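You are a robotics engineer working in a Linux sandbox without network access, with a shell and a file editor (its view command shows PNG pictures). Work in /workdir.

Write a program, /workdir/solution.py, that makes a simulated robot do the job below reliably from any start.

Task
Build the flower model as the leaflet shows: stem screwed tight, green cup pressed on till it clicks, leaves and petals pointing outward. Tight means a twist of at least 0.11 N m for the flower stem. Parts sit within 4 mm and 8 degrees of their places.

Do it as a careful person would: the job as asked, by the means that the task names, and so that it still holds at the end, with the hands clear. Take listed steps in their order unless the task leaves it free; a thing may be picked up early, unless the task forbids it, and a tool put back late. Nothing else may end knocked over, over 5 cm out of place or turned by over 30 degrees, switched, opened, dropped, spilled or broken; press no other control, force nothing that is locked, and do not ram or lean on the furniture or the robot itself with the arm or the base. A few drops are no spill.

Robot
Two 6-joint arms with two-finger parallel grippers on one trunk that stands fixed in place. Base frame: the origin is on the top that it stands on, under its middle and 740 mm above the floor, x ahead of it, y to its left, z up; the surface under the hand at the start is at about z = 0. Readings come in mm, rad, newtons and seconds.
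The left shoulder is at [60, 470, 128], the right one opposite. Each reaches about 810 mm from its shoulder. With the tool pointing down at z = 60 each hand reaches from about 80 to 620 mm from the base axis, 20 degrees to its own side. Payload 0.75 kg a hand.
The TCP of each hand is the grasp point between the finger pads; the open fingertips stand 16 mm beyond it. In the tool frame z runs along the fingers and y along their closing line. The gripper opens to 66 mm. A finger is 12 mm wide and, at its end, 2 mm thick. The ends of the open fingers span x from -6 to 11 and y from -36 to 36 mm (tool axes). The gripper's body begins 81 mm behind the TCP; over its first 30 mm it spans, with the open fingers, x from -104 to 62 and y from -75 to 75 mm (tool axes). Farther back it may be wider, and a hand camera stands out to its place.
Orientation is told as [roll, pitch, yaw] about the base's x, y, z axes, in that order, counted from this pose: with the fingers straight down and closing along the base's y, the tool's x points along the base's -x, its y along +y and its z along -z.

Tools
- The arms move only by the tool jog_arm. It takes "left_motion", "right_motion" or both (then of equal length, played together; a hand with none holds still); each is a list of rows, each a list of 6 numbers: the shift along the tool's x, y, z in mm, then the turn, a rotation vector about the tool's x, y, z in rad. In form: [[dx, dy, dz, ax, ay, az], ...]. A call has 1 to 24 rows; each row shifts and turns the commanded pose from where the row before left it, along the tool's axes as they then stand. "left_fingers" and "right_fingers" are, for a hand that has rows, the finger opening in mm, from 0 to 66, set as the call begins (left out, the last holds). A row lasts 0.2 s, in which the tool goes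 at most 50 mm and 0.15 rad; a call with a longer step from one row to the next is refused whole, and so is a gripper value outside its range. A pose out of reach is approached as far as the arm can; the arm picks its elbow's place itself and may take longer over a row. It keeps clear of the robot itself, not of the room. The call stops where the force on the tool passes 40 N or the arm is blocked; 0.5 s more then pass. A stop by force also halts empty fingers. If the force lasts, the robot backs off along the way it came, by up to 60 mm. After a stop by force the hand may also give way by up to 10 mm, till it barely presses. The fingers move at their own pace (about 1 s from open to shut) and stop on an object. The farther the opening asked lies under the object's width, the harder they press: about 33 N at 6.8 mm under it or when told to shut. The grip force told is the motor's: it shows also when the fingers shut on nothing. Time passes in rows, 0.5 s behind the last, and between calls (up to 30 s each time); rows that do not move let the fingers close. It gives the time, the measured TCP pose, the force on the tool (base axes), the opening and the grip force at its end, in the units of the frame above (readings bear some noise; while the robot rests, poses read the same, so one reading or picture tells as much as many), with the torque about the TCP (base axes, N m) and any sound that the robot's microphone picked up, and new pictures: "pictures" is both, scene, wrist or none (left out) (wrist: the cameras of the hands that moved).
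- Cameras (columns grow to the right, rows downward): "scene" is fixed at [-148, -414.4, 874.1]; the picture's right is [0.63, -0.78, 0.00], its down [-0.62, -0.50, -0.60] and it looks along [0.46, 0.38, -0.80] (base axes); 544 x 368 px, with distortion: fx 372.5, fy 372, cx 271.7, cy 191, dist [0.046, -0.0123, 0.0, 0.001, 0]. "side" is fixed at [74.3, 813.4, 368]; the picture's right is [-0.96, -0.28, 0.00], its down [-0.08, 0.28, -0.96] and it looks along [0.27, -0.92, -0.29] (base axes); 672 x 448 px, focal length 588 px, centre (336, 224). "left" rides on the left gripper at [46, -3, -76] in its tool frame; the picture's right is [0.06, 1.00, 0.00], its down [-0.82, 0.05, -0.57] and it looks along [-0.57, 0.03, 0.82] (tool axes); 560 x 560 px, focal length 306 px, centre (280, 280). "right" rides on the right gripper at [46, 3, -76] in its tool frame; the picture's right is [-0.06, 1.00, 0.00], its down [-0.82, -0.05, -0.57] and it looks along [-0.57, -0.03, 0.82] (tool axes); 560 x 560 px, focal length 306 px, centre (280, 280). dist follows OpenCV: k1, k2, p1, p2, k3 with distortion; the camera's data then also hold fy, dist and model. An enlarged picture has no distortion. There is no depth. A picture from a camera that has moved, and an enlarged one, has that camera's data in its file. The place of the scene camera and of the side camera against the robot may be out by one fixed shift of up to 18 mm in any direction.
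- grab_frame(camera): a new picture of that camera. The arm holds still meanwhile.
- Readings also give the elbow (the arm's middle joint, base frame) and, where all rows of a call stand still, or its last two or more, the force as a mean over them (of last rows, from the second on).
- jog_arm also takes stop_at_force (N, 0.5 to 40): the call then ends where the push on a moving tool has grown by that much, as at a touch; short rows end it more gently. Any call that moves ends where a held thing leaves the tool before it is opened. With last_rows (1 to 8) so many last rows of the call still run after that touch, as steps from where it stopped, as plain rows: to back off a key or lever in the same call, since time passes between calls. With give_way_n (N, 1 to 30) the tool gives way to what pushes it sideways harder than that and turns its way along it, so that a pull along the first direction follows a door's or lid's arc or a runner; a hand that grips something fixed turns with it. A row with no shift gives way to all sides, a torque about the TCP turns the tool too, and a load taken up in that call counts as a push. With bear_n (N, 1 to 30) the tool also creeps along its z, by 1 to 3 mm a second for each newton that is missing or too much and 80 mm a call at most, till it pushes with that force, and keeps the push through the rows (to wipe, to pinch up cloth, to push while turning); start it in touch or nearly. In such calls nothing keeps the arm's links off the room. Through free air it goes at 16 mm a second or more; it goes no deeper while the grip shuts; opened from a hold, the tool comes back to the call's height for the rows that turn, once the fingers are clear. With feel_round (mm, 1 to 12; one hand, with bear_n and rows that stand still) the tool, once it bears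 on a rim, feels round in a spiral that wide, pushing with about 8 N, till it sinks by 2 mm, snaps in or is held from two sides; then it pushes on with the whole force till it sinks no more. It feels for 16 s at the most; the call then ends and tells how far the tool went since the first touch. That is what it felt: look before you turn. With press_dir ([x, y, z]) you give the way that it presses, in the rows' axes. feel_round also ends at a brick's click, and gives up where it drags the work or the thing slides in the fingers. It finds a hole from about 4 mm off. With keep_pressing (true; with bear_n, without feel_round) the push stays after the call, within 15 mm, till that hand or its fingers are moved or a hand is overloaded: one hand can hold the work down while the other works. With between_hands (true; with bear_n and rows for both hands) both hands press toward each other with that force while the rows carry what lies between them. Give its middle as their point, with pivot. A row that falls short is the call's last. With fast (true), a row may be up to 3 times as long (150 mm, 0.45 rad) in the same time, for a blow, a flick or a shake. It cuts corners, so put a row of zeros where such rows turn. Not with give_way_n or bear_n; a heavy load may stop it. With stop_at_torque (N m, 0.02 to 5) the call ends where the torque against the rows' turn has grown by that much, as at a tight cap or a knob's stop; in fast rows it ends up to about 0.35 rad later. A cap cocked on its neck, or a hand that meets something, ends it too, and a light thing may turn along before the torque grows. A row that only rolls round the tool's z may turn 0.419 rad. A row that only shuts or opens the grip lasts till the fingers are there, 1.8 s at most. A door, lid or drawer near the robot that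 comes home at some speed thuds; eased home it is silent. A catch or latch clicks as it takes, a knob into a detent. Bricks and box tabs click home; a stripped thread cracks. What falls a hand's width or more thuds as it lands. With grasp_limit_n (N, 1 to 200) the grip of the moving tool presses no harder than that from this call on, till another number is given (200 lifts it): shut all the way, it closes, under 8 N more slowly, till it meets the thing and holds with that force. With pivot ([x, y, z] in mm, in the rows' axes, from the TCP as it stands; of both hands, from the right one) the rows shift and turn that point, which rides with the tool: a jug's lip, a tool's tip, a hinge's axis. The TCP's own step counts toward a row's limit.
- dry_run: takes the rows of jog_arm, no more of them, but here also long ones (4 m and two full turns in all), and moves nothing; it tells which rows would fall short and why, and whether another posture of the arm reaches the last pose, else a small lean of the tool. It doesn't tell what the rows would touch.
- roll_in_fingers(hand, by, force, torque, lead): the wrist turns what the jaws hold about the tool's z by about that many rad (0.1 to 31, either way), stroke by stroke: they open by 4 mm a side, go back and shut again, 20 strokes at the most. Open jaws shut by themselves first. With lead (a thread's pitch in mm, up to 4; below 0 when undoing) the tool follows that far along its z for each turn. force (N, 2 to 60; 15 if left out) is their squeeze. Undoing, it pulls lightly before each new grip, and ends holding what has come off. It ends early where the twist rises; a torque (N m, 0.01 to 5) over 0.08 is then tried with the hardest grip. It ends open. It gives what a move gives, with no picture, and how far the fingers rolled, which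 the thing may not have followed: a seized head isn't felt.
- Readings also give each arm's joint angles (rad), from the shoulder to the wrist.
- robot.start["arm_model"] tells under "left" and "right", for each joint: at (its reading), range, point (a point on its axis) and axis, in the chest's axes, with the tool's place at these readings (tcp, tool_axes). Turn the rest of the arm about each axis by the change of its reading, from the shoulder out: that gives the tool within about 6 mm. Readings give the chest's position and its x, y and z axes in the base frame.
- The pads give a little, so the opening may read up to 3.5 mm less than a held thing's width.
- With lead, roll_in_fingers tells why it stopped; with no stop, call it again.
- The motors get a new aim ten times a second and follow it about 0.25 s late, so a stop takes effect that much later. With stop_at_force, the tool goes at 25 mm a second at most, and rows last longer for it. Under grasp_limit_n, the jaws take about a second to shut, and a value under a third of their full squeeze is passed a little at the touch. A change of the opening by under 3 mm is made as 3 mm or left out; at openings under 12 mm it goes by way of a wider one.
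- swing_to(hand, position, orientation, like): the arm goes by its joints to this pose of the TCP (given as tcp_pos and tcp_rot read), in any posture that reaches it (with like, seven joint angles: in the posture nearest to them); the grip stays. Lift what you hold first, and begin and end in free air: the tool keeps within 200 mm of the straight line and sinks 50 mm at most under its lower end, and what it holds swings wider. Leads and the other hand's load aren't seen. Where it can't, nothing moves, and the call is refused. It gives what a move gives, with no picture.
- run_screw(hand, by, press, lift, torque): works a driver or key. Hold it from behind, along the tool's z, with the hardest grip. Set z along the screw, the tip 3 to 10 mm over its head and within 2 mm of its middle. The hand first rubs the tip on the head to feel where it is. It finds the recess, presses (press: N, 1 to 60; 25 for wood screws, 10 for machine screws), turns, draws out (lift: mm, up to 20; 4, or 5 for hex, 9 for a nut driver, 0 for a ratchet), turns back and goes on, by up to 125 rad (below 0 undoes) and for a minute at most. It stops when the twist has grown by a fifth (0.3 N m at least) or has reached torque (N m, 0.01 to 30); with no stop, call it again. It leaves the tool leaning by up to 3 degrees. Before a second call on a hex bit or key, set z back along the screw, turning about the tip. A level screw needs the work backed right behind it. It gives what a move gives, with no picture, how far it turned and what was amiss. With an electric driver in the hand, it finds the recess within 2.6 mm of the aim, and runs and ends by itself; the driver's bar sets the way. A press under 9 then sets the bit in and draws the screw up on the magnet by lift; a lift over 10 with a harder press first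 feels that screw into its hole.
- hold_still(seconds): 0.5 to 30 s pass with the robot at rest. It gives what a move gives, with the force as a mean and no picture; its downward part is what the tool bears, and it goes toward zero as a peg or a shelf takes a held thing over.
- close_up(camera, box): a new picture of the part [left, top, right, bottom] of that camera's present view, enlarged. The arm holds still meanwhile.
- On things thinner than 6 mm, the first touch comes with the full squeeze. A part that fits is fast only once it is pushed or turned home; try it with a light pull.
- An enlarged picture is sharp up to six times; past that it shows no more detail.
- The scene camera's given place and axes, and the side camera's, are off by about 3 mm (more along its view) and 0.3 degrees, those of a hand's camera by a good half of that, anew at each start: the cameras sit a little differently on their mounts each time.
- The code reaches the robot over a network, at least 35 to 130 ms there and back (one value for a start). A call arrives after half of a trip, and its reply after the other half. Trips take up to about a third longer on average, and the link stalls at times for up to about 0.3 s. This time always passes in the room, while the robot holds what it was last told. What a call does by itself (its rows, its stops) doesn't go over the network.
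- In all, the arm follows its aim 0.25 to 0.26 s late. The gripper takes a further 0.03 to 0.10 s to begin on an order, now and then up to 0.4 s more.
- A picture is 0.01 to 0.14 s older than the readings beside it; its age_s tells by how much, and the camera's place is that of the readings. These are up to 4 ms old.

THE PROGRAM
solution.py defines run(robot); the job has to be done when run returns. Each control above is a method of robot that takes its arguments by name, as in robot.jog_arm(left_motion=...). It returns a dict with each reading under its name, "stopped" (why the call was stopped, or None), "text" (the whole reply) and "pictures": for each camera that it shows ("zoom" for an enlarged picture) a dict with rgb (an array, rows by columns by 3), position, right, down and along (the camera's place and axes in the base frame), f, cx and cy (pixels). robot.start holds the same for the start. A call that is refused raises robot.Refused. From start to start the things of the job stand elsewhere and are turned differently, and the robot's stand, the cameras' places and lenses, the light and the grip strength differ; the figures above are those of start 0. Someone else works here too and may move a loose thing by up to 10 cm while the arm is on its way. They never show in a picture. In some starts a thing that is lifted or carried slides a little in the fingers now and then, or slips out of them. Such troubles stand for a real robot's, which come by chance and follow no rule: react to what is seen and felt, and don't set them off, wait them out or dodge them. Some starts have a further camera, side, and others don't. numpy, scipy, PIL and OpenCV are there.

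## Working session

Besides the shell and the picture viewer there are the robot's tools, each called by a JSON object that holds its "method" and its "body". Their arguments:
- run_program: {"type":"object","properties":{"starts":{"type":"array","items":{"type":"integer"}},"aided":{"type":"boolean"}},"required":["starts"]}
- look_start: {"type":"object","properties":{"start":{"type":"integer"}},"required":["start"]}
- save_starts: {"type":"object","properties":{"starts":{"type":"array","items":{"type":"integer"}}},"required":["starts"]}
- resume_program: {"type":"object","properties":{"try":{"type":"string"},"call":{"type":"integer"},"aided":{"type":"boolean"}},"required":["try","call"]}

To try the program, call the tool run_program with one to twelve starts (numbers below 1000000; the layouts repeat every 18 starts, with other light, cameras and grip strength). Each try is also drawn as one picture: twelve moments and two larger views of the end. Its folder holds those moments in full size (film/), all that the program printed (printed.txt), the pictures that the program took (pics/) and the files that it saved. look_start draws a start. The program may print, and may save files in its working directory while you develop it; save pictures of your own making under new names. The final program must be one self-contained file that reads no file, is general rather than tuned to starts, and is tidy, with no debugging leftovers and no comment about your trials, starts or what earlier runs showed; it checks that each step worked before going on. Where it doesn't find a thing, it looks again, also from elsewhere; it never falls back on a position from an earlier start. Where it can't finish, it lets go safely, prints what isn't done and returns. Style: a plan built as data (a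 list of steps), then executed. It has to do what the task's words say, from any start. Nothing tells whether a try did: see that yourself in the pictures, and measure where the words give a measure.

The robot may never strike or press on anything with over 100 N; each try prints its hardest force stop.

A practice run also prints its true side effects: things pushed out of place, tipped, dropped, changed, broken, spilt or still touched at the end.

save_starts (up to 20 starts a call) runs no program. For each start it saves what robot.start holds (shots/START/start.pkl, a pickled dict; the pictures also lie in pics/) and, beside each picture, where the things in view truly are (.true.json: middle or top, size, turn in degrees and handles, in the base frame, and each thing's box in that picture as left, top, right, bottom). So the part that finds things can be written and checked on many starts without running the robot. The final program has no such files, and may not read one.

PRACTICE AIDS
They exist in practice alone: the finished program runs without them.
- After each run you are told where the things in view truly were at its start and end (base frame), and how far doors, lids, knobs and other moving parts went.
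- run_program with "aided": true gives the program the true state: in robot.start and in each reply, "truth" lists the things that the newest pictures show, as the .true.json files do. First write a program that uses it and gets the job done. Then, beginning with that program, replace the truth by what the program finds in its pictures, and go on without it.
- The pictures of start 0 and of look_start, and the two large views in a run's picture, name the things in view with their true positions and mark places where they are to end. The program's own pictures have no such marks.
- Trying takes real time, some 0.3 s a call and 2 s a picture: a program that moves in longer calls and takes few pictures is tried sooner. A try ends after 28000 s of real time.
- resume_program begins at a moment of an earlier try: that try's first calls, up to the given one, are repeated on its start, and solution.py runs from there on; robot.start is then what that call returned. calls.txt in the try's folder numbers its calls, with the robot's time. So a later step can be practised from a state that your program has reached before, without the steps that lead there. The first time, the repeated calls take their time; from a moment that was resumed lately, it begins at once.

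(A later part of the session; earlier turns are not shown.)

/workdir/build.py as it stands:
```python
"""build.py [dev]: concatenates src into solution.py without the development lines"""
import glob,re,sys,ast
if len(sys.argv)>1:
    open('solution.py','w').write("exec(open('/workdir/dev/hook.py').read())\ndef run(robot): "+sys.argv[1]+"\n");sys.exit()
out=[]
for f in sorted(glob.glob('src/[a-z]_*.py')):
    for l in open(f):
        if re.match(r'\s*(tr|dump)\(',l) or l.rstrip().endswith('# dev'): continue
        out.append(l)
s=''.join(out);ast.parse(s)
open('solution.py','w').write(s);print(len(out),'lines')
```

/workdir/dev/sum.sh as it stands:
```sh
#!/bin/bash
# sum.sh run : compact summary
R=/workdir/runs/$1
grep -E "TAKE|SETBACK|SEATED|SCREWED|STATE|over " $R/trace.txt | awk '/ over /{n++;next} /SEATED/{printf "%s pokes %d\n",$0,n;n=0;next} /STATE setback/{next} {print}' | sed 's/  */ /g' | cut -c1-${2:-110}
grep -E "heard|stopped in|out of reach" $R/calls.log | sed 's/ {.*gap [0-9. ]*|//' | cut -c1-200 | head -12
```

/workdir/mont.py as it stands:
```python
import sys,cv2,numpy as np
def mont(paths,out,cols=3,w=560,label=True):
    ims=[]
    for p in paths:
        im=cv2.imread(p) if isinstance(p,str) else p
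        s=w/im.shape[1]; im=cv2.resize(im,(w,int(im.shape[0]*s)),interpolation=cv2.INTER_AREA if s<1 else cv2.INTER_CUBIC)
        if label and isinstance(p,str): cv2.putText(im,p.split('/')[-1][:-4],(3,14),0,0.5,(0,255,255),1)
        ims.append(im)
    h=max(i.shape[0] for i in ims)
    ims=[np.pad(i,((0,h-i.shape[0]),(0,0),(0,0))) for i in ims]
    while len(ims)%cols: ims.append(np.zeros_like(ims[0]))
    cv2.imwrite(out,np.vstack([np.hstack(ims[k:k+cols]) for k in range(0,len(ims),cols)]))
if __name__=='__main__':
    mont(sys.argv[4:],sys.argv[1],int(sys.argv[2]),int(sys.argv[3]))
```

```bash
cd /workdir; cp solution.py dev/solution_080.py; ls runs/080_start108 | head -20; for s in 58 59 53 57 56 60 62 65 66 68; do echo "== $s: $(grep -E 'fit spot cup|STATE (set the cup|press|put in petal [135]|put in stamen [15])' runs/074_start$s/trace.txt | awk '/STATE/{printf "[%s%s] ", substr($3,1,3), $NF; next} {for(i=1;i<=NF;i++) if($i=="tilt") printf "%s ", $(i+1)}')"; done | cut -c1-420
```

```text
calls.txt
film
film.png
pics
printed.txt
solution.py
== 58: 0.9 0.5 0.3 0.1 0.5 0.3 0.7 [setstem] 0.6 0.7 0.3 [preclicks] 0.3 [put1] 0.2 0.7 4.5 [put3] 4.2 2.0 2.2 [put5] 1.8 1.2 [put1] 2.1 1.5 0.8 1.1 [put5] 1.3 
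== 59: 0.3 0.3 0.1 1.7 [setstem] 1.9 2.1 0.3 [preclicks] 0.2 [put1] 0.2 0.5 [put3] 0.6 0.6 [put5] 0.7 0.8 [put1] 0.6 0.6 0.3 0.3 [put5] 0.2 
== 53: 0.4 0.4 0.3 4.4 [setstem] 4.2 4.2 0.6 [preclicks] 0.6 [put1] 0.4 0.5 [put3] 0.8 3.5 3.3 [put5] 2.9 1.2 [put1] 3.1 2.9 2.0 3.2 4.3 4.8 3.8 3.8 3.8 [put5] 3.5 
== 57: 0.3 0.4 0.5 0.6 [setstem] 0.6 0.7 0.1 [preclicks] 0.4 [put1] 0.7 0.7 [put3] 0.8 0.8 3.8 3.0 [put5] 3.1 2.8 2.5 [put1] 0.8 1.3 1.4 0.4 [put5] 0.8 
== 56: 1.7 0.3 1.1 0.4 0.3 0.2 0.2 0.1 1.2 [setstem] 1.3 1.2 0.5 [preclicks] 0.5 [put1] 0.9 1.1 [put3] 1.1 0.9 [put5] 0.6 0.9 [put1] 0.2 0.6 0.8 0.7 [put5] 0.5 
== 60: 0.2 0.1 0.0 0.5 [setstem] 0.7 0.5 0.2 [preclicks] 0.4 [put1] 0.7 1.0 [put3] 0.8 0.9 [put5] 0.7 0.8 [put1] 0.4 0.6 1.2 2.0 0.6 [put5] 0.9 
== 62: 0.1 0.2 0.2 0.4 [setstem] 0.1 0.1 2.3 [preclicks] 2.3 [put1] 2.4 1.2 [put3] 1.6 1.0 [put5] 1.3 2.6 [put1] 2.1 3.1 2.6 1.0 [put5] 1.2 
== 65: 0.1 0.1 0.1 2.8 [setstem] 2.5 2.6 0.5 [preclicks] 0.5 [put1] 0.9 0.9 [put3] 0.8 0.7 [put5] 0.8 0.7 [put1] 0.4 1.0 0.5 0.7 [put5] 0.9 0.9 
== 66: 0.3 0.3 0.2 0.2 [setstem] 0.3 0.2 0.1 [preclicks] 0.2 [put1] 0.1 0.2 [put3] 0.3 1.1 [put5] 0.8 0.7 [put1] 0.9 0.6 0.8 1.9 [put5] 1.8 
== 68: 0.0 0.6 0.5 2.0 [setstem] 2.0 1.9 1.6 [preclicks] 1.7 [put1] 0.7 1.4 [put3] 1.2 0.5 [put5] 0.5 1.8 [put1] 0.9 0.8 1.5 1.2 [put5] 1.2 
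```

View /workdir/runs/080_start108/film.png

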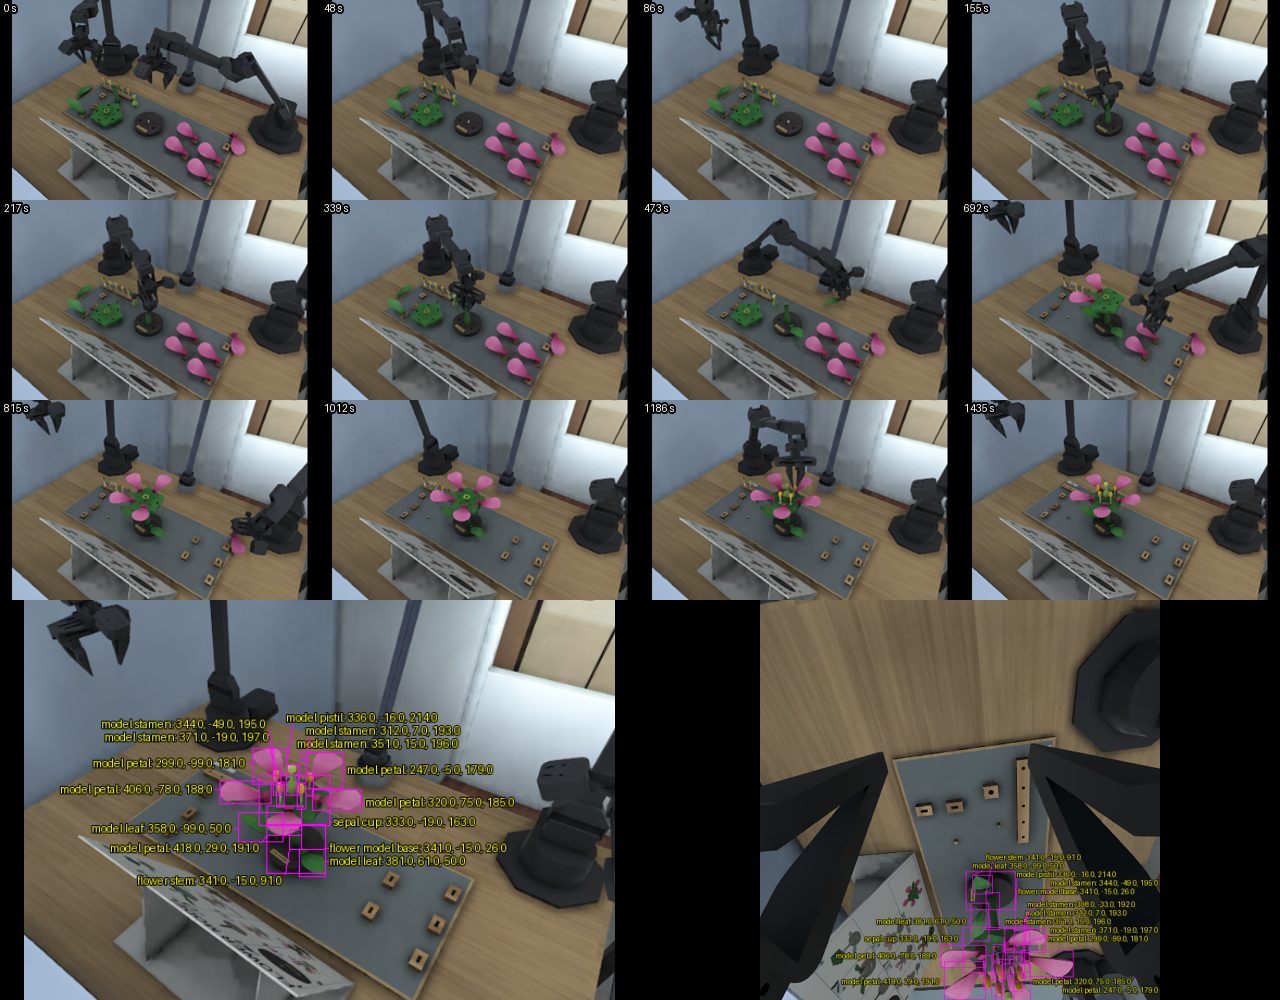

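```bash
cd /workdir; python3 build.py "whole(robot,8)"; cat src/e_arm.py
```

```text
# ----------------------------------------------------------------------------
# Arms. Joints: waist, shoulder, elbow, forearm roll, wrist pitch, wrist roll.
# ----------------------------------------------------------------------------
LOWEST = np.array([-2.9, -1.5, 0.38, -2.6, 0.25, -2.9])
HIGHEST = np.array([2.9, 1.38, 2.8, 2.6, 2.15, 2.9])
STIFFNESS = np.array([300, 300, 300, 30, 30, 10]) * 1000.0


def about_y(angle):
    c, s = math.cos(angle), math.sin(angle)
    return np.array([[c, 0, s], [0, 1, 0], [-s, 0, c]])


def about_z(angle):
    c, s = math.cos(angle), math.sin(angle)
    return np.array([[c, -s, 0], [s, c, 0], [0, 0, 1]])


def loads(q):
    """Rough gravity moments on shoulder, elbow and wrist."""
    return np.array([math.sin(q[1]) + 0.83 * math.sin(q[1] + q[2]), math.sin(q[1] + q[2]),
                     math.sin(q[1] + q[2] + q[4])])


def lags(q):
    """How far each joint's command has to lead it when it moves down, and when it moves up."""
    shoulder, _, wrist = loads(q)
    return (np.array([-0.18, -1.38 * shoulder, -0.78, -0.21, -0.32 - 0.25 * wrist, -0.22]) * DEG,
            np.array([0.18, 0.35 - 0.52 * shoulder, 0.11, 0.21, 0.16 - 0.25 * wrist, 0.22]) * DEG)


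class Arm:
    """Poses are those of the true tool. errors holds what has been learnt about the readings."""

    def __init__(self, robot, side):
        self.robot, self.side = robot, side
        model = robot.start["arm_model"][side]
        points = np.array(model["point"])
        self.shoulder = points[1] + robot.start["chest position"]
        self.links = norm(points[3] - points[1]), norm(points[5] - points[3]), norm(model["tcp"] - points[5])
        self.errors = np.zeros(9)
        self.read(robot.start)
        self.aim = self.q + np.mean(lags(self.q), axis=0)
        eye = robot.start["pictures"][side]
        self.mount = inv(self.frames(self.q)[2]) @ eye_of(eye)
        self.gains, self.push, self.clicked = np.ones(3), 0.0, False

    def read(self, reply):
        R = Rotation.from_euler("xyz", reply[self.side + "_tcp_rot"]).as_matrix() @ DOWN
        self.q = self.joints(pose(R, reply[self.side + "_tcp_pos"]))
        self.gap, self.reply = reply[self.side + "_finger_gap"], reply

    def frames(self, q):
        """Elbow, wrist and tool for these joint angles."""
        waist = about_z(q[0])
        forearm = waist @ about_y(q[1] + q[2])
        elbow = self.shoulder + self.links[0] * (waist @ about_y(q[1]))[:, 2]
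        wrist = elbow + self.links[1] * forearm[:, 2]
        R = forearm @ about_z(q[3]) @ about_y(q[4]) @ about_z(q[5])
        return elbow, wrist, pose(R, wrist + self.links[2] * R[:, 2])

    def joints(self, T):
        upper, fore, hand = self.links
        wrist = T[:3, 3] - hand * T[:3, 2] - self.shoulder
        out, span = math.hypot(*wrist[:2]), norm(wrist)
        bend = math.acos(max(-1, min(1, (span ** 2 - upper ** 2 - fore ** 2) / (2 * upper * fore))))
        lift = math.atan2(out, wrist[2]) - math.atan2(fore * math.sin(bend), upper + fore * math.cos(bend))
        R = (about_z(heading(wrist)) @ about_y(lift + bend)).T @ T[:3, :3]
        return np.array([heading(wrist), lift, bend, math.atan2(R[1, 2], R[0, 2]),
                         math.acos(max(-1, min(1, R[2, 2]))), math.atan2(R[2, 1], -R[2, 0])])

    def deviation(self, q, errors):
        off = errors[:6].copy()
        off[[1, 2, 4]] += errors[6:] * loads(q)
        return off

    def tool(self, q, errors=None):
        return self.frames(q + self.deviation(q, self.errors if errors is None else errors))[2]

    @property
    def pose(self):
        return self.tool(self.q)

    @property
    def eye(self):
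        return self.pose @ self.mount

    def solve(self, T):
        """The readings at which the tool truly is at T."""
        q = self.joints(T)
        return q - self.deviation(q - self.deviation(q, self.errors), self.errors)

    def room(self, q):
        """How far (rad) these joint angles keep from their limits."""
        return min(np.min(q - LOWEST), np.min(HIGHEST - q))

    def call(self, control, **arguments):
        reply = getattr(self.robot, control)(**arguments)
        self.read(reply)
        self.clicked |= any(sound in str(reply.get("heard")) for sound in ("snap", "click"))
        return reply

    def rows(self, aims, pace):
        """Pairs of a joint command and the row that leads to it. pace is the share of the full speed."""
        rows = []
        for last, aim in zip([self.aim] + aims, aims):
            pieces, excess = 1, 2
            while excess > 1:
                steps = np.linspace(last, aim, pieces + 1)
                tools = [self.frames(q)[2] for q in steps]
                gaps = [gap_between(A, B) for A, B in zip(tools, tools[1:])]
                excess = max(np.abs(aim - last).max() / pieces / 0.2,
                             *(max(norm(gap[:3]) / 48 / pace, norm(gap[3:]) / 0.145 / pace ** 0.5) for gap in gaps))
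                pieces = math.ceil(pieces * excess)
            rows += zip(steps[1:], (gap.tolist() for gap in gaps))
        return rows

    def jog(self, rows, fingers=None, **options):
        if fingers is not None:
            options[self.side + "_fingers"] = float(np.clip(fingers, 0, 66))
        return self.call("jog_arm", **{self.side + "_motion": rows}, **options)

    def bend(self, force, at):
        """How far the joints' commands have to lead for a point of the tool to push with this force."""
        spot = lambda q: put(self.frames(q)[2], at)
        return np.array([spot(self.q + d) - spot(self.q) for d in np.eye(6) * 1e-4]) @ force / 1e-4 / STIFFNESS

    def follow(self, path, fingers=None, free=True, push=0.0, pace=1.0):
        """Go through these readings, leading each joint by its lag. Tells whether nothing stopped the arm."""
        anchor, aim, way, aims = self.q, self.aim - self.push, np.zeros(6), []
        for k, q in enumerate(path):
            moving = np.abs(q - anchor) > 0.05 * DEG
            way, anchor = np.where(moving, np.sign(q - anchor), way), np.where(moving, q, anchor)
            down, up = lags(q)
            aim = np.where(way == 0, aim, anchor + np.where(way > 0, up, down))
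            aims.append(aim + self.push + (push - self.push) * min(1, (k + 1) / min(len(path), 3)))
        rows, self.push = self.rows(aims, pace), push
        for k in range(0, len(rows), 24):
            reply = self.jog([row for _, row in rows[k:k + 24]], fingers)
            self.aim, fingers = rows[k:k + 24][-1][0], None
            if reply["stopped"]:
                self.aim, self.push = self.q, 0.0
                return False
        if free and not np.any(push):
            down, up = lags(self.q)
            likely = np.where(way == 0, np.clip(self.aim, self.q + down, self.q + up),
                              self.q + np.where(way > 0, up, down))
            self.aim = self.aim + 0.7 * (likely - self.aim)
        return True

    def line(self, A, B, step=20.0):
        gap = gap_between(A, B)
        count = int(max(norm(gap[:3]), 330 * norm(gap[3:])) / step) + 1
        return [self.solve(blend(A, B, k / count)) for k in range(1, count + 1)]

    def move(self, T, step=20.0, **options):
        return self.follow(self.line(self.pose, T, step), **options)

    def settle(self, T, within=1.0, tries=3):
        for _ in range(tries):
            gap = gap_between(self.pose, T)
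            if norm(gap[:3]) < within and norm(gap[3:]) < within * 0.8 * DEG:
                break
            self.move(T)

    def bear(self, point, pushes):
        """Push down with a point of the tool by each (pose, force) in turn, and yield after each.
        The point is steered over its place in that pose."""
        aside, drift, level = np.zeros(3), np.zeros(3), math.inf
        for T, force in pushes:
            aside -= 0.4 * drift * [1, 1, 0]
            level = min(level, put(self.pose, point)[2] - 1)
            lower = shift(0, 0, level - put(T, point)[2]) @ T
            if not self.move(lower, 2, free=False, push=self.bend(aside - Z * force, point)):
                return
            drift = put(self.pose, point) - put(T, point)
            tr("   bear", force, aside.round(1), drift.round(1), self.reply[self.side + "_ft_force"], self.reply.get("heard"))
            yield force

    def twist(self, readings=1):
        """The mean of some readings of the torque about the upright, the last move's first."""
        replies = [self.reply] + [self.jog([[0] * 6]) for _ in range(readings - 1)]
        return np.mean([reply[self.side + "_moment"][2] for reply in replies])

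    def fingers(self, gap, **options):
        return self.jog([[0] * 6], gap, **options)

    def picture(self, data):
        screens = [(finger_shape(self.gap), self.pose)]
        return Picture(data, self.eye, self.gains, screens)

    def look(self, points=None, margin=12.0):
        """A picture by the hand's camera; enlarged round these points, if any are given."""
        if points is None:
            return self.picture(self.robot.grab_frame(camera=self.side)["pictures"][self.side])
        lens = self.robot.start["pictures"][self.side]
        size = lens["rgb"].shape[0]
        local = put(inv(self.eye), np.reshape(points, (-1, 3)))
        depth = np.maximum(local[:, 2:], 20)
        uv = np.clip([lens["cx"], lens["cy"]] + lens["f"] * local[:, :2] / depth, 0, size)
        side = int(np.clip(np.ptp(uv, axis=0).max() + 2 * margin * lens["f"] / np.median(depth), size / 6, size))
        left, top = np.clip((uv.min(0) + uv.max(0) - side) / 2, 0, size - side).astype(int).tolist()
        reply = self.robot.close_up(camera=self.side, box=[left, top, left + side, top + side])
        return self.picture(reply["pictures"]["zoom"])

    def learn_camera(self, data):
        """The grey fingers show the camera's colour cast, and where it sits against them."""
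        picture, T = self.picture(data), self.pose
        pixels = picture.rgb[~grown(~picture.cover(picture.screens), 12)]
        low, high = np.percentile(pixels.mean(1), [25, 70])
        grey = pixels[(pixels.mean(1) >= low) & (pixels.mean(1) <= high)].mean(0)
        self.gains = self.gains * np.clip(grey.mean() / grey * [0.985, 0.99, 1.025], 0.8, 1.25)
        picture = Picture(data, self.eye, self.gains)
        found = fit([picture], finger_shape(self.gap), T, 5, belief(T, 1.8, 0.15 * DEG, about=self.mount[:3, 3]))
        if found.score > 0.3:
            self.mount = inv(found.pose) @ self.eye


def eye_of(data):
    U, _, V = np.linalg.svd(np.array([data["right"], data["down"], data["along"]]).T)
    return pose(U @ V, data["position"])


class Bearings:
    """A Kalman filter over both arms' reading errors and the poses of the base and the cup."""

    def __init__(self, arms):
        self.arms, self.marks = arms, []
        self.spread = np.diag(np.r_[np.tile([1.2] * 6 + [0.5] * 3, 2) * DEG, np.ones(12)] ** 2)

    def block(self, kind):
        return slice(18, 24) if kind is BASE else slice(24, 30)

    def loosen(self, thing, shifts, turns):
        """The thing may have moved by about this much (mm, degrees). The cup rocks about its foot."""
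        k, foot = self.block(thing.kind), -Z * (CUP_FOOT - 6) * (thing.kind is CUP)
        self.spread[k, k] += np.linalg.inv(belief(np.eye(4), shifts, np.array(turns) * DEG, about=foot))

    def mark(self, thing, shifts, turns):
        k = self.block(thing.kind)
        self.marks.append(thing)
        self.spread[k], self.spread[:, k] = 0, 0
        self.loosen(thing, shifts, turns)

    def unmark(self, thing):
        self.marks = [mark for mark in self.marks if mark is not thing]

    def sight(self, arm, thing, found):
        seen = inv(arm.eye) @ found.pose
        H, first = np.zeros((6, 30)), 9 * self.arms.index(arm)
        H[:, self.block(thing.kind)] = np.eye(6)
        for k, nudge in enumerate(np.eye(9) * 1e-4):
            H[:, first + k] = -gap_between(found.pose, arm.tool(arm.q, arm.errors + nudge) @ arm.mount @ seen) / 1e-4
        noise = (np.linalg.inv(found.information)
                 + np.linalg.inv(belief(found.pose, 0.35, 0.12 * DEG, about=(inv(seen))[:3, 3])))
        miss = gap_between(thing.pose, found.pose)
        weight = np.linalg.inv(H @ self.spread @ H.T + noise)
        gain = self.spread @ H.T @ weight
        change = gain @ miss
        self.spread = self.spread - gain @ H @ self.spread
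        self.spread = (self.spread + self.spread.T) / 2
        for k, each in enumerate(self.arms):
            each.errors = each.errors + change[9 * k:9 * k + 9]
        for mark in self.marks:
            mark.pose = mark.pose @ step_of(change[self.block(mark.kind)])
        return miss @ weight @ miss
```

{"method": "run_program", "body": {"starts": [106,108]}}

```text
start 106: the program ran to its end; ended at 1072 s after 772 calls; force stops 0; side effects: none; picture: runs/081_start106/film.png
truly, at the start (base frame, mm): flower model base middle [256.0, 46.0, 26.0], turned 87.0 degrees; model petal middle [258.0, 398.0, 14.0], turned -45.0 degrees; model petal middle [345.0, 334.0, 35.0], turned -90.0 degrees; model petal middle [430.0, 334.0, 35.0], turned -90.0 degrees; model petal middle [300.0, 214.0, 35.0], turned -90.0 degrees; model petal middle [390.0, 214.0, 35.0], turned -90.0 degrees; model leaf middle [460.0, -290.0, 41.0], turned -90.0 degrees; model leaf middle [395.0, -290.0, 41.0], turned -90.0 degrees; model stamen middle [253.0, -145.0, 44.0], turned -90.0 degrees; model stamen middle [253.0, -187.0, 44.0], turned -90.0 degrees; model stamen middle [253.0, -229.0, 44.0], turned -90.0 degrees; model stamen middle [253.0, -271.0, 44.0], turned -90.0 degrees; model stamen middle [253.0, -313.0, 44.0], turned -90.0 degrees; model pistil middle [196.0, -188.0, 47.0], turned 141.0 degrees; flower stem middle [305.0, -180.0, 67.0], turned -90.0 degrees; sepal cup middle [400.0, -145.0, 34.0], turned -90.0 degrees
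truly, at the end (base frame, mm): flower model base middle [256.0, 45.0, 26.0], turned 87.0 degrees; model petal middle [329.0, -15.0, 180.0], turned -39.0 degrees; model petal middle [233.0, 131.0, 191.0], turned 105.0 degrees; model petal middle [165.0, 47.0, 187.0], turned 177.0 degrees; model petal middle [224.0, -43.0, 180.0], turned -111.0 degrees; model petal middle [334.0, 93.0, 187.0], turned 33.0 degrees; model leaf middle [281.0, -37.0, 50.0], turned -73.0 degrees; model leaf middle [289.0, 124.0, 50.0], turned 67.0 degrees; model stamen middle [266.0, 9.0, 192.0], turned -59.0 degrees; model stamen middle [270.0, 73.0, 196.0], turned 160.0 degrees; model stamen middle [231.0, 63.0, 196.0], turned 96.0 degrees; model stamen middle [229.0, 23.0, 194.0], turned -84.0 degrees; model stamen middle [291.0, 40.0, 194.0], turned -71.0 degrees; model pistil middle [257.0, 40.0, 214.0], turned 167.0 degrees; flower stem middle [256.0, 45.0, 91.0], turned -95.0 degrees; sepal cup middle [250.0, 40.0, 163.0], turned -57.0 degrees
put in stamen 1: there is no clear way for the arm
put in stamen 1: there is no room for the hand
The flower is built.

start 108: the program ran to its end; ended at 1091 s after 789 calls; force stops 0; side effects: none; picture: runs/081_start108/film.png
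truly, at the start (base frame, mm): flower model base middle [338.0, -11.0, 26.0], turned 87.0 degrees; model petal middle [213.0, 347.0, 5.0], turned 25.0 degrees; model petal middle [345.0, 284.0, 35.0], turned -90.0 degrees; model petal middle [430.0, 284.0, 35.0], turned -90.0 degrees; model petal middle [300.0, 164.0, 35.0], turned -90.0 degrees; model petal middle [390.0, 164.0, 35.0], turned -90.0 degrees; model leaf middle [460.0, -340.0, 41.0], turned -90.0 degrees; model leaf middle [341.0, -431.0, 3.0], turned -166.0 degrees; model stamen middle [253.0, -195.0, 44.0], turned -90.0 degrees; model stamen middle [253.0, -237.0, 44.0], turned -90.0 degrees; model stamen middle [253.0, -279.0, 44.0], turned -90.0 degrees; model stamen middle [253.0, -321.0, 44.0], turned -90.0 degrees; model stamen middle [253.0, -363.0, 44.0], turned -90.0 degrees; model pistil middle [278.0, -137.0, 47.0], turned 37.0 degrees; flower stem middle [305.0, -230.0, 67.0], turned -90.0 degrees; sepal cup middle [400.0, -195.0, 34.0], turned -90.0 degrees
truly, at the end (base frame, mm): flower model base middle [339.0, -12.0, 26.0], turned 86.0 degrees; model petal middle [314.0, 76.0, 185.0], turned 105.0 degrees; model petal middle [410.0, -71.0, 184.0], turned -39.0 degrees; model petal middle [305.0, -99.0, 183.0], turned -111.0 degrees; model petal middle [416.0, 37.0, 185.0], turned 33.0 degrees; model petal middle [246.0, -8.0, 184.0], turned 177.0 degrees; model leaf middle [362.0, -95.0, 50.0], turned -74.0 degrees; model leaf middle [373.0, 66.0, 50.0], turned 66.0 degrees; model stamen middle [351.0, 19.0, 195.0], turned -123.0 degrees; model stamen middle [372.0, -15.0, 194.0], turned -137.0 degrees; model stamen middle [347.0, -46.0, 194.0], turned -61.0 degrees; model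 stamen middle [312.0, 8.0, 194.0], turned -144.0 degrees; model stamen middle [310.0, -32.0, 194.0], turned -72.0 degrees; model pistil middle [339.0, -13.0, 213.0], turned 173.0 degrees; flower stem middle [339.0, -12.0, 91.0], turned -90.0 degrees; sepal cup middle [332.0, -17.0, 163.0], turned -57.0 degrees
put in petal 3: the fingers do not get round the petal
The flower is built.
```

```bash
cd /workdir; head -c 1200 runs/080_start106/calls.txt; echo; ls runs/080_start106/pics | wc -l; ls runs/080_start106/film; ls runs/080_start106/pics | grep png | sed 's/.png//' | tr '\n' ' ' | cut -c1-3500
```

```text
1 3.2 s jog_arm
2 6.5 s jog_arm
3 8.9 s jog_arm
4 9.0 s grab_frame
5 9.4 s close_up
6 12.7 s jog_arm
7 12.8 s grab_frame
8 13.7 s close_up
9 14.0 s close_up
10 15.5 s jog_arm
11 15.6 s close_up
12 18.5 s jog_arm
13 18.6 s close_up
14 23.7 s jog_arm
15 23.8 s close_up
16 29.3 s jog_arm
17 31.4 s jog_arm
18 31.4 s close_up
19 36.5 s jog_arm
20 36.6 s close_up
21 39.9 s jog_arm
22 42.3 s jog_arm
23 42.4 s grab_frame
24 42.9 s close_up
25 46.2 s jog_arm
26 46.3 s grab_frame
27 47.0 s close_up
28 47.4 s close_up
29 49.1 s jog_arm
30 49.2 s close_up
31 52.2 s jog_arm
32 52.3 s close_up
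33 57.4 s jog_arm
34 57.5 s close_up
35 63.0 s jog_arm
36 65.0 s jog_arm
37 65.2 s close_up
38 70.1 s jog_arm
39 70.2 s close_up
40 72.1 s jog_arm
41 72.2 s close_up
42 75.3 s jog_arm
43 75.4 s close_up
44 80.5 s jog_arm
45 80.6 s close_up
46 86.1 s jog_arm
47 87.1 s jog_arm
48 87.2 s grab_frame
49 87.7 s close_up
50 87.9 s close_up
51 91.2 s jog_arm
52 91.3 s grab_frame
53 95.2 s close_up
54 95.4 s close_up
55 95.6 s close_up
56 95.8 s close_up
57 96.0 s close_up
58 96.1 s close_up
59 96.3 s close_up
60 96.5 s close_up
61 99.8 s jog_arm
62 99.9 s grab_frame
63 100.5 s close_up
64 102.9 s jog_arm
65 103.0 
378
00_0s.png
01_36s.png
02_86s.png
03_124s.png
04_193s.png
05_267s.png
06_413s.png
07_570s.png
08_705s.png
09_829s.png
10_1055s.png
11_1173s.png
000_left 000_right 000_scene 000_side 005_left 006_zoom 009_left 010_zoom 011_zoom 013_zoom 016_zoom 019_zoom 023_zoom 026_zoom 030_right 031_zoom 033_right 034_zoom 035_zoom 038_zoom 040_zoom 043_zoom 047_zoom 050_zoom 052_zoom 055_zoom 058_zoom 062_right 063_zoom 064_zoom 067_right 068_zoom 069_zoom 070_zoom 071_zoom 072_zoom 073_zoom 074_zoom 076_zoom 078_right 079_zoom 082_right 084_right 087_left 089_left 090_zoom 091_zoom 094_left 095_zoom 098_left 100_left 103_right 104_zoom 107_zoom 114_zoom 116_zoom 118_zoom 132_zoom 137_zoom 323_zoom 324_zoom 327_right 328_zoom 331_zoom 341_zoom 344_zoom 350_zoom 354_left 355_zoom 358_zoom 363_zoom 365_zoom 367_zoom 385_zoom 388_right 389_zoom 392_zoom 398_zoom 402_zoom 404_zoom 420_zoom 422_zoom 424_right 425_zoom 428_zoom 437_zoom 440_zoom 457_zoom 461_zoom 463_zoom 477_zoom 479_left 480_zoom 483_zoom 490_zoom 494_zoom 496_zoom 511_zoom 513_left 514_zoom 517_zoom 523_zoom 527_zoom 529_zoom 548_zoom 550_left 551_zoom 554_zoom 562_zoom 564_zoom 566_zoom 581_zoom 583_left 584_zoom 587_zoom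 594_zoom 598_zoom 600_zoom 613_zoom 615_left 616_zoom 619_zoom 626_zoom 631_zoom 633_zoom 647_zoom 650_right 651_zoom 654_zoom 660_zoom 663_zoom 666_zoom 685_zoom 689_right 690_zoom 693_zoom 700_zoom 703_zoom 705_zoom 727_zoom 729_zoom 752_zoom 754_zoom 767_zoom 769_right 770_zoom 773_zoom 780_zoom 784_zoom 786_zoom 799_zoom 801_right 802_zoom 805_zoom 812_zoom 815_zoom 817_zoom 831_zoom 833_right 834_zoom 837_zoom 844_zoom 847_zoom 849_zoom 871_zoom 873_zoom 887_zoom 889_right 890_zoom 893_zoom 897_zoom 900_zoom 902_zoom 917_zoom 920_zoom 921_zoom 922_zoom 924_zoom 925_zoom 926_zoom 927_zoom 928_zoom 929_zoom 930_zoom 931_zoom 932_zoom 933_zoom 934_zoom 935_zoom 
```

```bash
cd /workdir; bash dev/sum.sh 081_start106 | tail -32; awk '/STATE put in the pistil/{f=1} f' runs/081_start106/trace.txt | sed 's/  */ /g' | cut -c1-140 | head -50
```

```text
566 SETBACK there is no room for the hand
577 TAKE stamen left cost 5.5 lean 52 off [-31.5 -0.3 44.1] gap 11.5
599 SEATED stamen [-0.7 0.7 1.3 -0.4 -1.1 1.2] pokes 1
599 STATE put in stamen 1
609 TAKE stamen right cost 2.6 lean 30 off [-17.2 0.1 50.3] gap 11.8
632 SEATED stamen [ 1. 1.4 0.9 -0. -0. 0.3] pokes 1
632 STATE put in stamen 2
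642 TAKE stamen right cost 1.9 lean 40 off [29.8 0.2 46.4] gap 11.5
661 SEATED stamen [-0. -1.8 0.2 0.9 0.3 1. ] pokes 1
661 STATE put in stamen 3
672 TAKE stamen right cost 0.3 lean 20 off [17.2 -0.2 54.1] gap 11.8
697 SEATED stamen [-0.4 -0.6 1.4 0.8 -0.6 0.8] pokes 1
697 STATE put in stamen 4
708 TAKE stamen right cost 2.3 lean 20 off [15.3 -0. 52.9] gap 12.0
752 SEATED stamen [-0.6 0.1 1.6 0.7 -0.5 -0.9] pokes 2
752 STATE put in stamen 5
756 SEATED leaf [-1.1 -1.4 -0.7 0.2 4.6 -0.3] pokes 0
757 SEATED leaf [ 2.9 -0. -0.6 0.1 3.8 0.3] pokes 0
760 SEATED pistil [-0.3 0.5 0.3 -0.3 0. 2. ] pokes 0
761 SEATED stamen [ 0.2 2.2 0.8 0.9 -0.5 0.7] pokes 0
762 SEATED petal [ 0.5 0.3 -0.1 -0.2 3.6 0.1] pokes 0
763 SEATED petal [ 0.2 -0.6 0.4 -0.7 4.6 0. ] pokes 0
764 SEATED stamen [ 0.2 -0.6 2.2 1.1 0.1 0.4] pokes 0
765 SEATED stamen [-0.5 -0.6 1.8 0.9 -0.7 -0.8] pokes 0
766 SEATED stamen [-0.2 2.2 2.2 -0.6 -0.1 -1.3] pokes 0
767 SEATED stamen [-0. 1.6 2.2 -1. -0.1 1.6] pokes 0
768 SEATED petal [0.7 0.5 0.3 0.1 3.8 0.1] pokes 0
769 SEATED petal [ 0.6 0.1 -0. -0. 3.4 -0.2] pokes 0
770 SEATED petal [ 1.2 0.1 -1.3 -0.1 3.1 0. ] pokes 0
770 STATE check the flower
772 STATE take the hands clear
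369 t=558.5 jog_arm heard: snap
565 STATE put in the pistil
566 SETBACK there is no clear way for the arm
566 STATE setback
566 SETBACK there is no room for the hand
566 STATE setback
570 fit spot stamen 0.92 239 [ 251.4 -184.8 25.1] tilt 0.1 d [ 2.5 -0. 2.1] [-0.2 -0.3 -1.2]
573 fit spot stamen 0.89 231 [ 252. -185.2 24.9] tilt 0.2 d [ 0.6 -0.4 -0.2] [-0. -0. 1.5]
577 TAKE stamen left cost 5.5 lean 52 off [-31.5 -0.3 44.1] gap 11.5
579 fit in_fingers stamen 0.73 154 [ 251.6 -185.4 41.4] tilt 0.5 d [0.7 0.1 0.3] [ 0.3 -0.5 0. ]
579 fit in_fingers stamen 0.88 153 [ 251.5 -185.3 41.7] tilt 0.5 d [0.7 0.2 0.6] [ 0.4 -0.5 0.3]
579 fit in_fingers stamen 0.89 154 [ 251.6 -185.4 41.3] tilt 0.6 d [-3.3 2.5 3.9] [ 0.5 -0.4 0.5]
579 EXAMINED 0 0.89 154 [ 0.7 0.2 0.2 0.5 -0.4 0.5] True
579 view 1.57 [0. 0. 0.]
583 fit spot cup 0.86 86 [254.9 46.8 173.5] tilt 0.5 d [-0.1 -0.2 0.5] [-0.1 -0.4 0.6]
585 fit in_fingers stamen 0.91 153 [267. 79.1 199.4] tilt 0.2 d [ 0.2 -0.3 0.1] [-0.4 -0.3 -0. ]
585 EXAMINED 0 0.91 153 [ 0.2 -0.3 0.1 -0.4 -0.3 -0. ] True
589 over 1.2 [-0.3 -0.3 15.6]
590 lower [-0.7 -0.4 10.9] [-1.2, 2.4, 0.1] 11.5
591 bear 1 [0. 0. 0.] [ 0.4 0.6 -2.8] [-1.2, 0.2, 1.3] None
592 bear 3 [0. 0. 0.] [ 0.6 0.2 -2.7] [8.4, -7.5, 2.0] None
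593 bear 3 [-0.2 -0.1 0. ] [ 0.3 0.6 -5.7] [8.3, -8.3, 3.3] None
594 bear 3 [-0.3 -0.3 0. ] [ 0.4 0.8 -7.7] [-0.6, 1.5, 4.9] None
595 bear 3 [0. 0. 0.] [-0.4 -0.3 0.1] [-0.7, 0.4, 7.4] None
595 height True 0.3
599 fit spot stamen 0.92 215 [268.3 78.9 174.5] tilt 0.9 d [-0.7 0.7 1.3] [-0.4 -1.1 1.2]
599 SEATED stamen [-0.7 0.7 1.3 -0.4 -1.1 1.2]
599 STATE put in stamen 1
603 fit spot stamen 0.86 205 [ 250.3 -228.3 24.6] tilt 0.2 d [ 1.6 -1.6 1.3] [-0.3 0. 0.5]
606 fit spot stamen 0.86 196 [ 249.8 -228.4 24.2] tilt 0.1 d [-0.5 -0.1 -0.4] [ 0. -0.1 0.3]
609 TAKE stamen right cost 2.6 lean 30 off [-17.2 0.1 50.3] gap 11.8
611 fit in_fingers stamen 0.92 117 [ 250.3 -227.3 43.3] tilt 0.4 d [-0. -0. -0.] [-0.1 0.1 0. ]
611 EXAMINED 0 0.92 117 [-0. -0. -0. -0.1 0.1 0. ] True
611 view 1.43 [0. 0. 0.]
615 fit spot cup 0.83 106 [255.6 47.7 173.2] tilt 0.4 d [1. 0.3 0. ] [-0.1 0.5 -0.7]
617 fit in_fingers stamen 0.94 117 [231.5 68.9 197.8] tilt 0.4 d [ 0. -0. 0.] [-0. 0. 0.]
617 EXAMINED 0 0.94 117 [ 0. -0. 0. -0. 0. 0.] True
621 over 1.2 [-0.3 1. 16.1]
622 lower [ 0.9 -0. 14.2] [1.4, 11.2, 2.7] 11.8
623 bear 1 [0. 0. 0.] [-1. -0.2 -0.5] [-0.2, 5.7, -0.5] None
624 bear 2 [0.4 0.1 0. ] [-0.5 -0.9 -0.9] [-1.3, -11.3, -4.6] None
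625 bear 3 [0.6 0.4 0. ] [-0.3 -0.9 -7.4] [0.7, 3.7, 4.3] None
626 bear 3 [0. 0. 0.] [-0.4 -0.5 -4.2] [3.4, 17.2, 4.1] None
627 bear 3 [0.2 0.2 0. ] [-0.7 -1. -6. ] [2.9, 9.2, 1.3] None
628 bear 3 [0. 0. 0.] [-0. -0.1 -0.1] [3.6, 15.8, 5.3] None
628 height True 0.7
632 fit spot stamen 1.00 171 [228.8 68.1 173.9] tilt 0.4 d [1. 1.4 0.9] [-0. -0. 0.3]
632 SEATED stamen [ 1. 1.4 0.9 -0. -0. 0.3]
632 STATE put in stamen 2
636 fit spot stamen 0.91 261 [ 249.1 -314.6 24.3] tilt 0.5 d [-0.8 -4.9 -1.1] [ 0.3 -0.3 1.6]
639 fit spot stamen 0.88 274 [ 249.7 -313.8 23. ] tilt 0.4 d [ 0.7 0.8 -1.3] [-0.1 0. 3.2]
```

```bash
cd /workdir; rm -f v/*; P=runs/080_start106/pics; python3 mont.py v/a.png 4 330 $P/137_zoom.png $P/323_zoom.png $P/350_zoom.png $P/398_zoom.png $P/422_zoom.png $P/457_zoom.png $P/566_zoom.png $P/920_zoom.png; F=runs/080_start106/film; python3 mont.py v/b.png 3 440 $F/03* $F/04* $F/05* $F/06* $F/07* $F/08*; grep -c twist runs/081_start106/trace.txt; grep -E "twist|most|SCREWED" runs/081_start106/trace.txt | sed 's/  */ /g' | tail -45 | tr '\n' ';'
```

```text
35
119 twist -1.36 0.05 12.6 5.7 85.4;120 twist -0.52 0.01 13.0 5.8 85.3;121 twist 0.32 0.03 12.5 4.3 84.8;122 twist 1.16 0.01 13.1 7.3 84.5;123 twist 2.0 0.06 12.4 5.7 84.3;132 twist -1.36 0.05 12.8 13.8 85.0;133 twist -0.52 0.0 13.1 10.7 84.4;134 twist 0.32 -0.01 12.3 14.8 84.1;135 twist 1.16 0.0 12.0 12.1 83.5;136 twist 2.0 0.02 12.3 11.1 82.7;145 twist -1.36 -0.02 15.5 5.0 85.1;146 twist -0.52 0.02 15.7 7.8 84.8;147 twist 0.32 0.06 15.6 6.9 84.7;148 twist 1.16 0.05 15.7 8.7 84.4;149 twist 2.0 0.0 15.4 16.2 84.0;157 twist -1.36 0.02 12.7 7.6 85.4;158 twist -0.52 0.01 12.6 10.8 85.4;159 twist 0.32 0.04 12.2 9.7 85.0;160 twist 1.16 0.02 12.2 15.3 84.0;161 twist 2.0 0.02 12.4 16.7 83.6;170 twist -1.36 0.03 16.8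 15.2 84.5;171 twist -0.52 0.03 15.9 16.7 84.4;172 twist 0.32 0.0 16.0 10.1 84.1;173 twist 1.16 -0.02 16.1 14.1 84.1;174 twist 2.0 0.05 16.5 11.9 83.5;183 twist -1.36 0.0 12.5 7.5 83.6;184 twist -0.52 0.03 12.5 8.8 83.3;185 twist 0.32 -0.02 12.9 13.8 82.3;186 twist 1.16 0.08 13.0 8.5 82.1;187 twist 2.0 0.04 12.6 15.1 81.8;196 twist -1.36 0.08 12.5 8.8 83.1;197 twist -0.52 0.15 13.9 9.0 79.6;199 twist -0.5 0.24 32.6 7.7 79.6;201 most 0.217;210 twist -2.18 0.21 32.7 4.6 84.5;212 most 0.193;213 twist -2.16 0.22 32.9 6.0 84.5;215 most 0.22;222 SCREWED 2 [ 0.2 -0. -0.3] [-0. 0.1 26.4];
```

View /workdir/v/a.png

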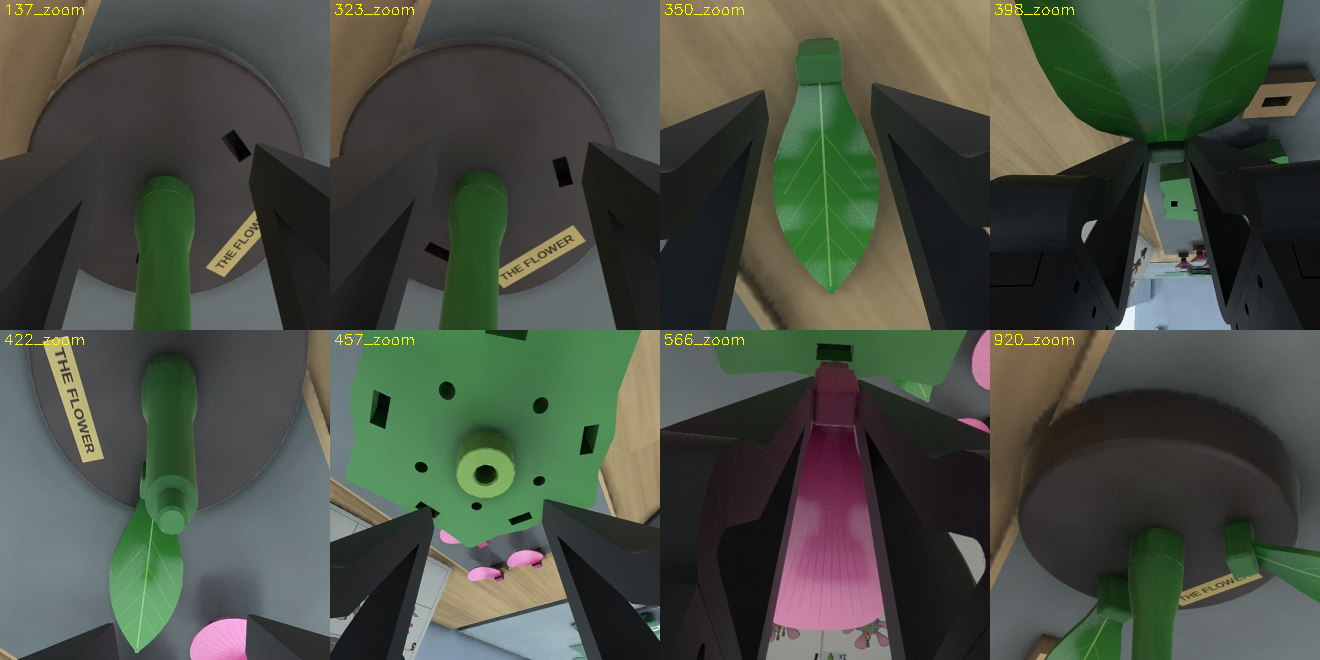

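View /workdir/v/b.png

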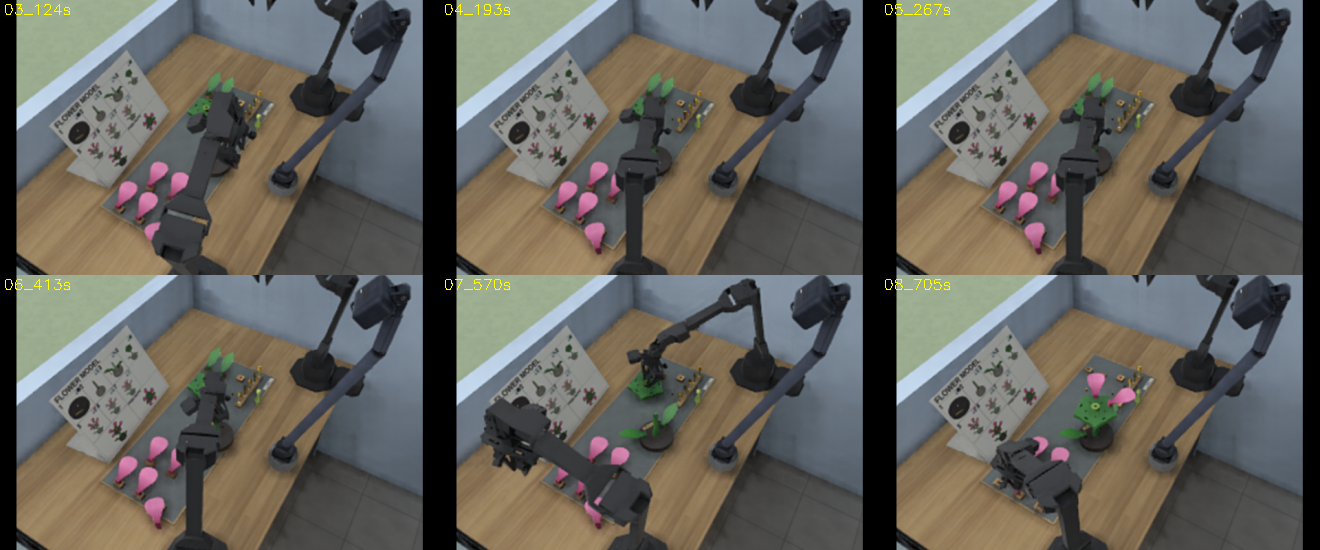

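```bash
cd /workdir; python3 - <<'E'
for run,lo,hi in (('080_start106',100,300),('081_start106',108,224)):
    L=[l.split() for l in open(f'runs/{run}/calls.txt')]
    print(run,' '.join(f"{'' if l[3]=='jog_arm' else '['+l[0]+l[3][0]+']'}{float(l[1])-float(p[1]):.1f}" for p,l in zip(L[lo:hi],L[lo+1:hi+1])))
E
for r in runs/074_* runs/075_* runs/081_*; do echo "$r $(grep -E 'twist|most|SCREWED' $r/trace.txt | awk '/most/{printf "m%s ",$3;next} /SCREWED/{print "|";next} {if($4>0.09 && $5<20) printf "(%s:%s g%s) ",$3,$4,$5}')"; done | cut -c1-260
```

```text
080_start106 0.8 1.0 1.0 0.8 1.3 1.6 [108c]0.1 4.7 3.1 1.8 [112c]0.1 0.9 1.8 3.8 0.8 1.9 2.2 2.2 2.2 2.2 2.2 0.8 1.2 5.4 1.8 0.8 0.8 0.8 1.8 2.3 2.2 2.3 2.2 2.2 0.8 1.0 5.4 1.8 0.8 0.8 0.9 1.8 2.2 2.2 2.2 2.2 2.2 0.8 1.1 5.4 2.0 0.8 0.8 0.8 1.8 2.3 2.2 2.2 2.2 2.2 0.8 1.0 5.4 1.9 0.8 0.8 0.8 1.8 2.2 2.2 2.2 2.3 2.2 0.8 1.0 5.4 1.6 0.8 0.8 1.9 2.4 2.2 2.2 2.2 2.8 1.0 1.2 0.8 0.8 1.2 0.8 0.8 1.3 0.8 0.8 0.8 1.0 5.4 1.8 0.9 0.8 0.8 1.8 2.2 2.2 1.0 1.2 0.9 0.8 1.2 0.8 0.8 1.2 0.8 0.8 0.9 1.2 3.2 0.8 0.8 0.8 2.0 1.0 1.3 0.9 0.8 1.2 0.8 0.8 1.2 0.8 0.8 0.9 1.4 0.8 0.8 0.8 0.8 2.1 2.2 2.2 1.0 1.2 0.8 0.8 0.8 1.0 3.1 0.8 2.0 1.0 1.2 0.8 0.8 1.2 0.9 0.8 1.2 0.8 0.8 1.2 0.8 0.8 1.2 0.8 0.9 1.2 0.8 0.8 1.2 0.8 0.8 1.2 0.8 0.8 0.8 1.1 3.4 1.8 1.8 [282c]0.1 [283c]0.6 8.3 5.0 [286g]0.1 [287c]0.3 0.8 1.3 [290c]0.1 1.0 1.4 0.9 0.8 0.8 0.8 1.0 1.4 [299c]0.1 5.6 5.2
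081_start106 4.9 3.1 1.8 [113c]0.1 0.9 1.8 3.8 0.8 1.8 2.2 2.3 2.2 2.2 2.2 0.8 1.0 5.5 1.8 0.8 0.8 0.8 1.8 2.2 2.3 2.2 2.2 2.2 0.8 1.0 5.4 1.6 0.8 1.0 0.8 1.8 2.2 2.2 2.2 2.2 2.2 0.9 1.0 5.4 1.6 0.8 0.8 1.8 2.2 2.3 2.2 2.2 2.2 0.8 1.0 5.4 1.6 0.9 0.8 0.8 1.8 2.2 2.2 2.2 2.2 2.2 0.8 1.1 5.4 1.6 0.8 0.8 0.8 1.9 2.2 2.2 2.2 2.2 2.2 0.8 1.0 5.5 1.8 0.8 0.8 0.8 1.8 2.2 2.3 1.0 1.2 0.8 0.8 0.8 1.0 3.0 0.9 0.7 0.9 1.8 1.0 1.2 0.8 0.8 1.2 0.8 0.8 0.9 1.0 3.6 1.6 1.9 [221c]0.1 [222c]0.1 8.5 5.0 [225g]0.1
runs/074_start53 (-1.36:0.18 g15.7) m0.187 m0.187 m0.187 m0.187 m0.203 m0.243 |
runs/074_start56 (-1.36:0.15 g14.8) m0.2 m0.21 m0.123 m0.237 |
runs/074_start57 (1.16:0.1 g13.7) (2.0:0.17 g13.8) m0.183 m0.183 m0.2 m0.2 m0.2 m0.233 m0.143 m0.187 m0.247 |
runs/074_start58 (-1.36:0.12 g15.2) m0.143 m0.24 m0.213 |
runs/074_start59 (-0.52:0.22 g12.9) m0.213 m0.17 m0.207 |
runs/074_start60 (2.0:0.2 g16.0) m0.197 m0.23 m0.07 m0.22 |
runs/074_start62 (2.0:0.1 g15.9) (0.32:0.1 g13.0) (2.0:0.12 g13.3) m0.173 m0.173 m0.173 m0.173 m0.173 m0.173 m0.177 m0.217 m0.13 m0.22 |
runs/074_start65 (-0.52:0.11 g12.8) (-0.52:0.2 g14.9) m0.27 m0.153 m0.223 |
runs/074_start66 (2.0:0.1 g14.1) (-1.36:0.19 g15.0) m0.323 m0.08 m0.17 m0.237 |
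runs/074_start68 (2.0:0.15 g12.6) m0.183 m0.19 m0.19 m0.197 m0.197 m0.197 m0.217 m0.157 m0.2 |
runs/075_start72 (2.0:0.18 g15.8) m0.19 m0.243 m0.17 m0.21 |
runs/075_start73 (1.16:0.1 g16.6) (2.0:0.19 g12.5) m0.213 m0.137 m0.173 m0.223 |
runs/075_start78 (-0.52:0.1 g15.9) (2.0:0.12 g15.5) m0.08 m0.08 m0.08 (2.0:0.16 g15.5) m0.203 m0.21 |
runs/075_start79 (2.0:0.2 g13.3) m0.17 m0.217 m0.143 m0.217 |
runs/075_start80 (-1.36:0.18 g16.6) m0.25 m0.123 m0.187 m0.2 m0.23 |
runs/075_start81 (1.16:0.1 g14.0) (0.32:0.1 g14.3) (2.0:0.15 g14.1) m0.173 m0.173 m0.19 m0.19 m0.24 m0.17 m0.223 |
runs/081_start106 (-0.52:0.15 g13.9) m0.217 m0.193 m0.22 |
runs/081_start108 (-1.36:0.11 g14.7) (-0.52:0.21 g15.5) m0.263 m0.17 m0.25 |
```

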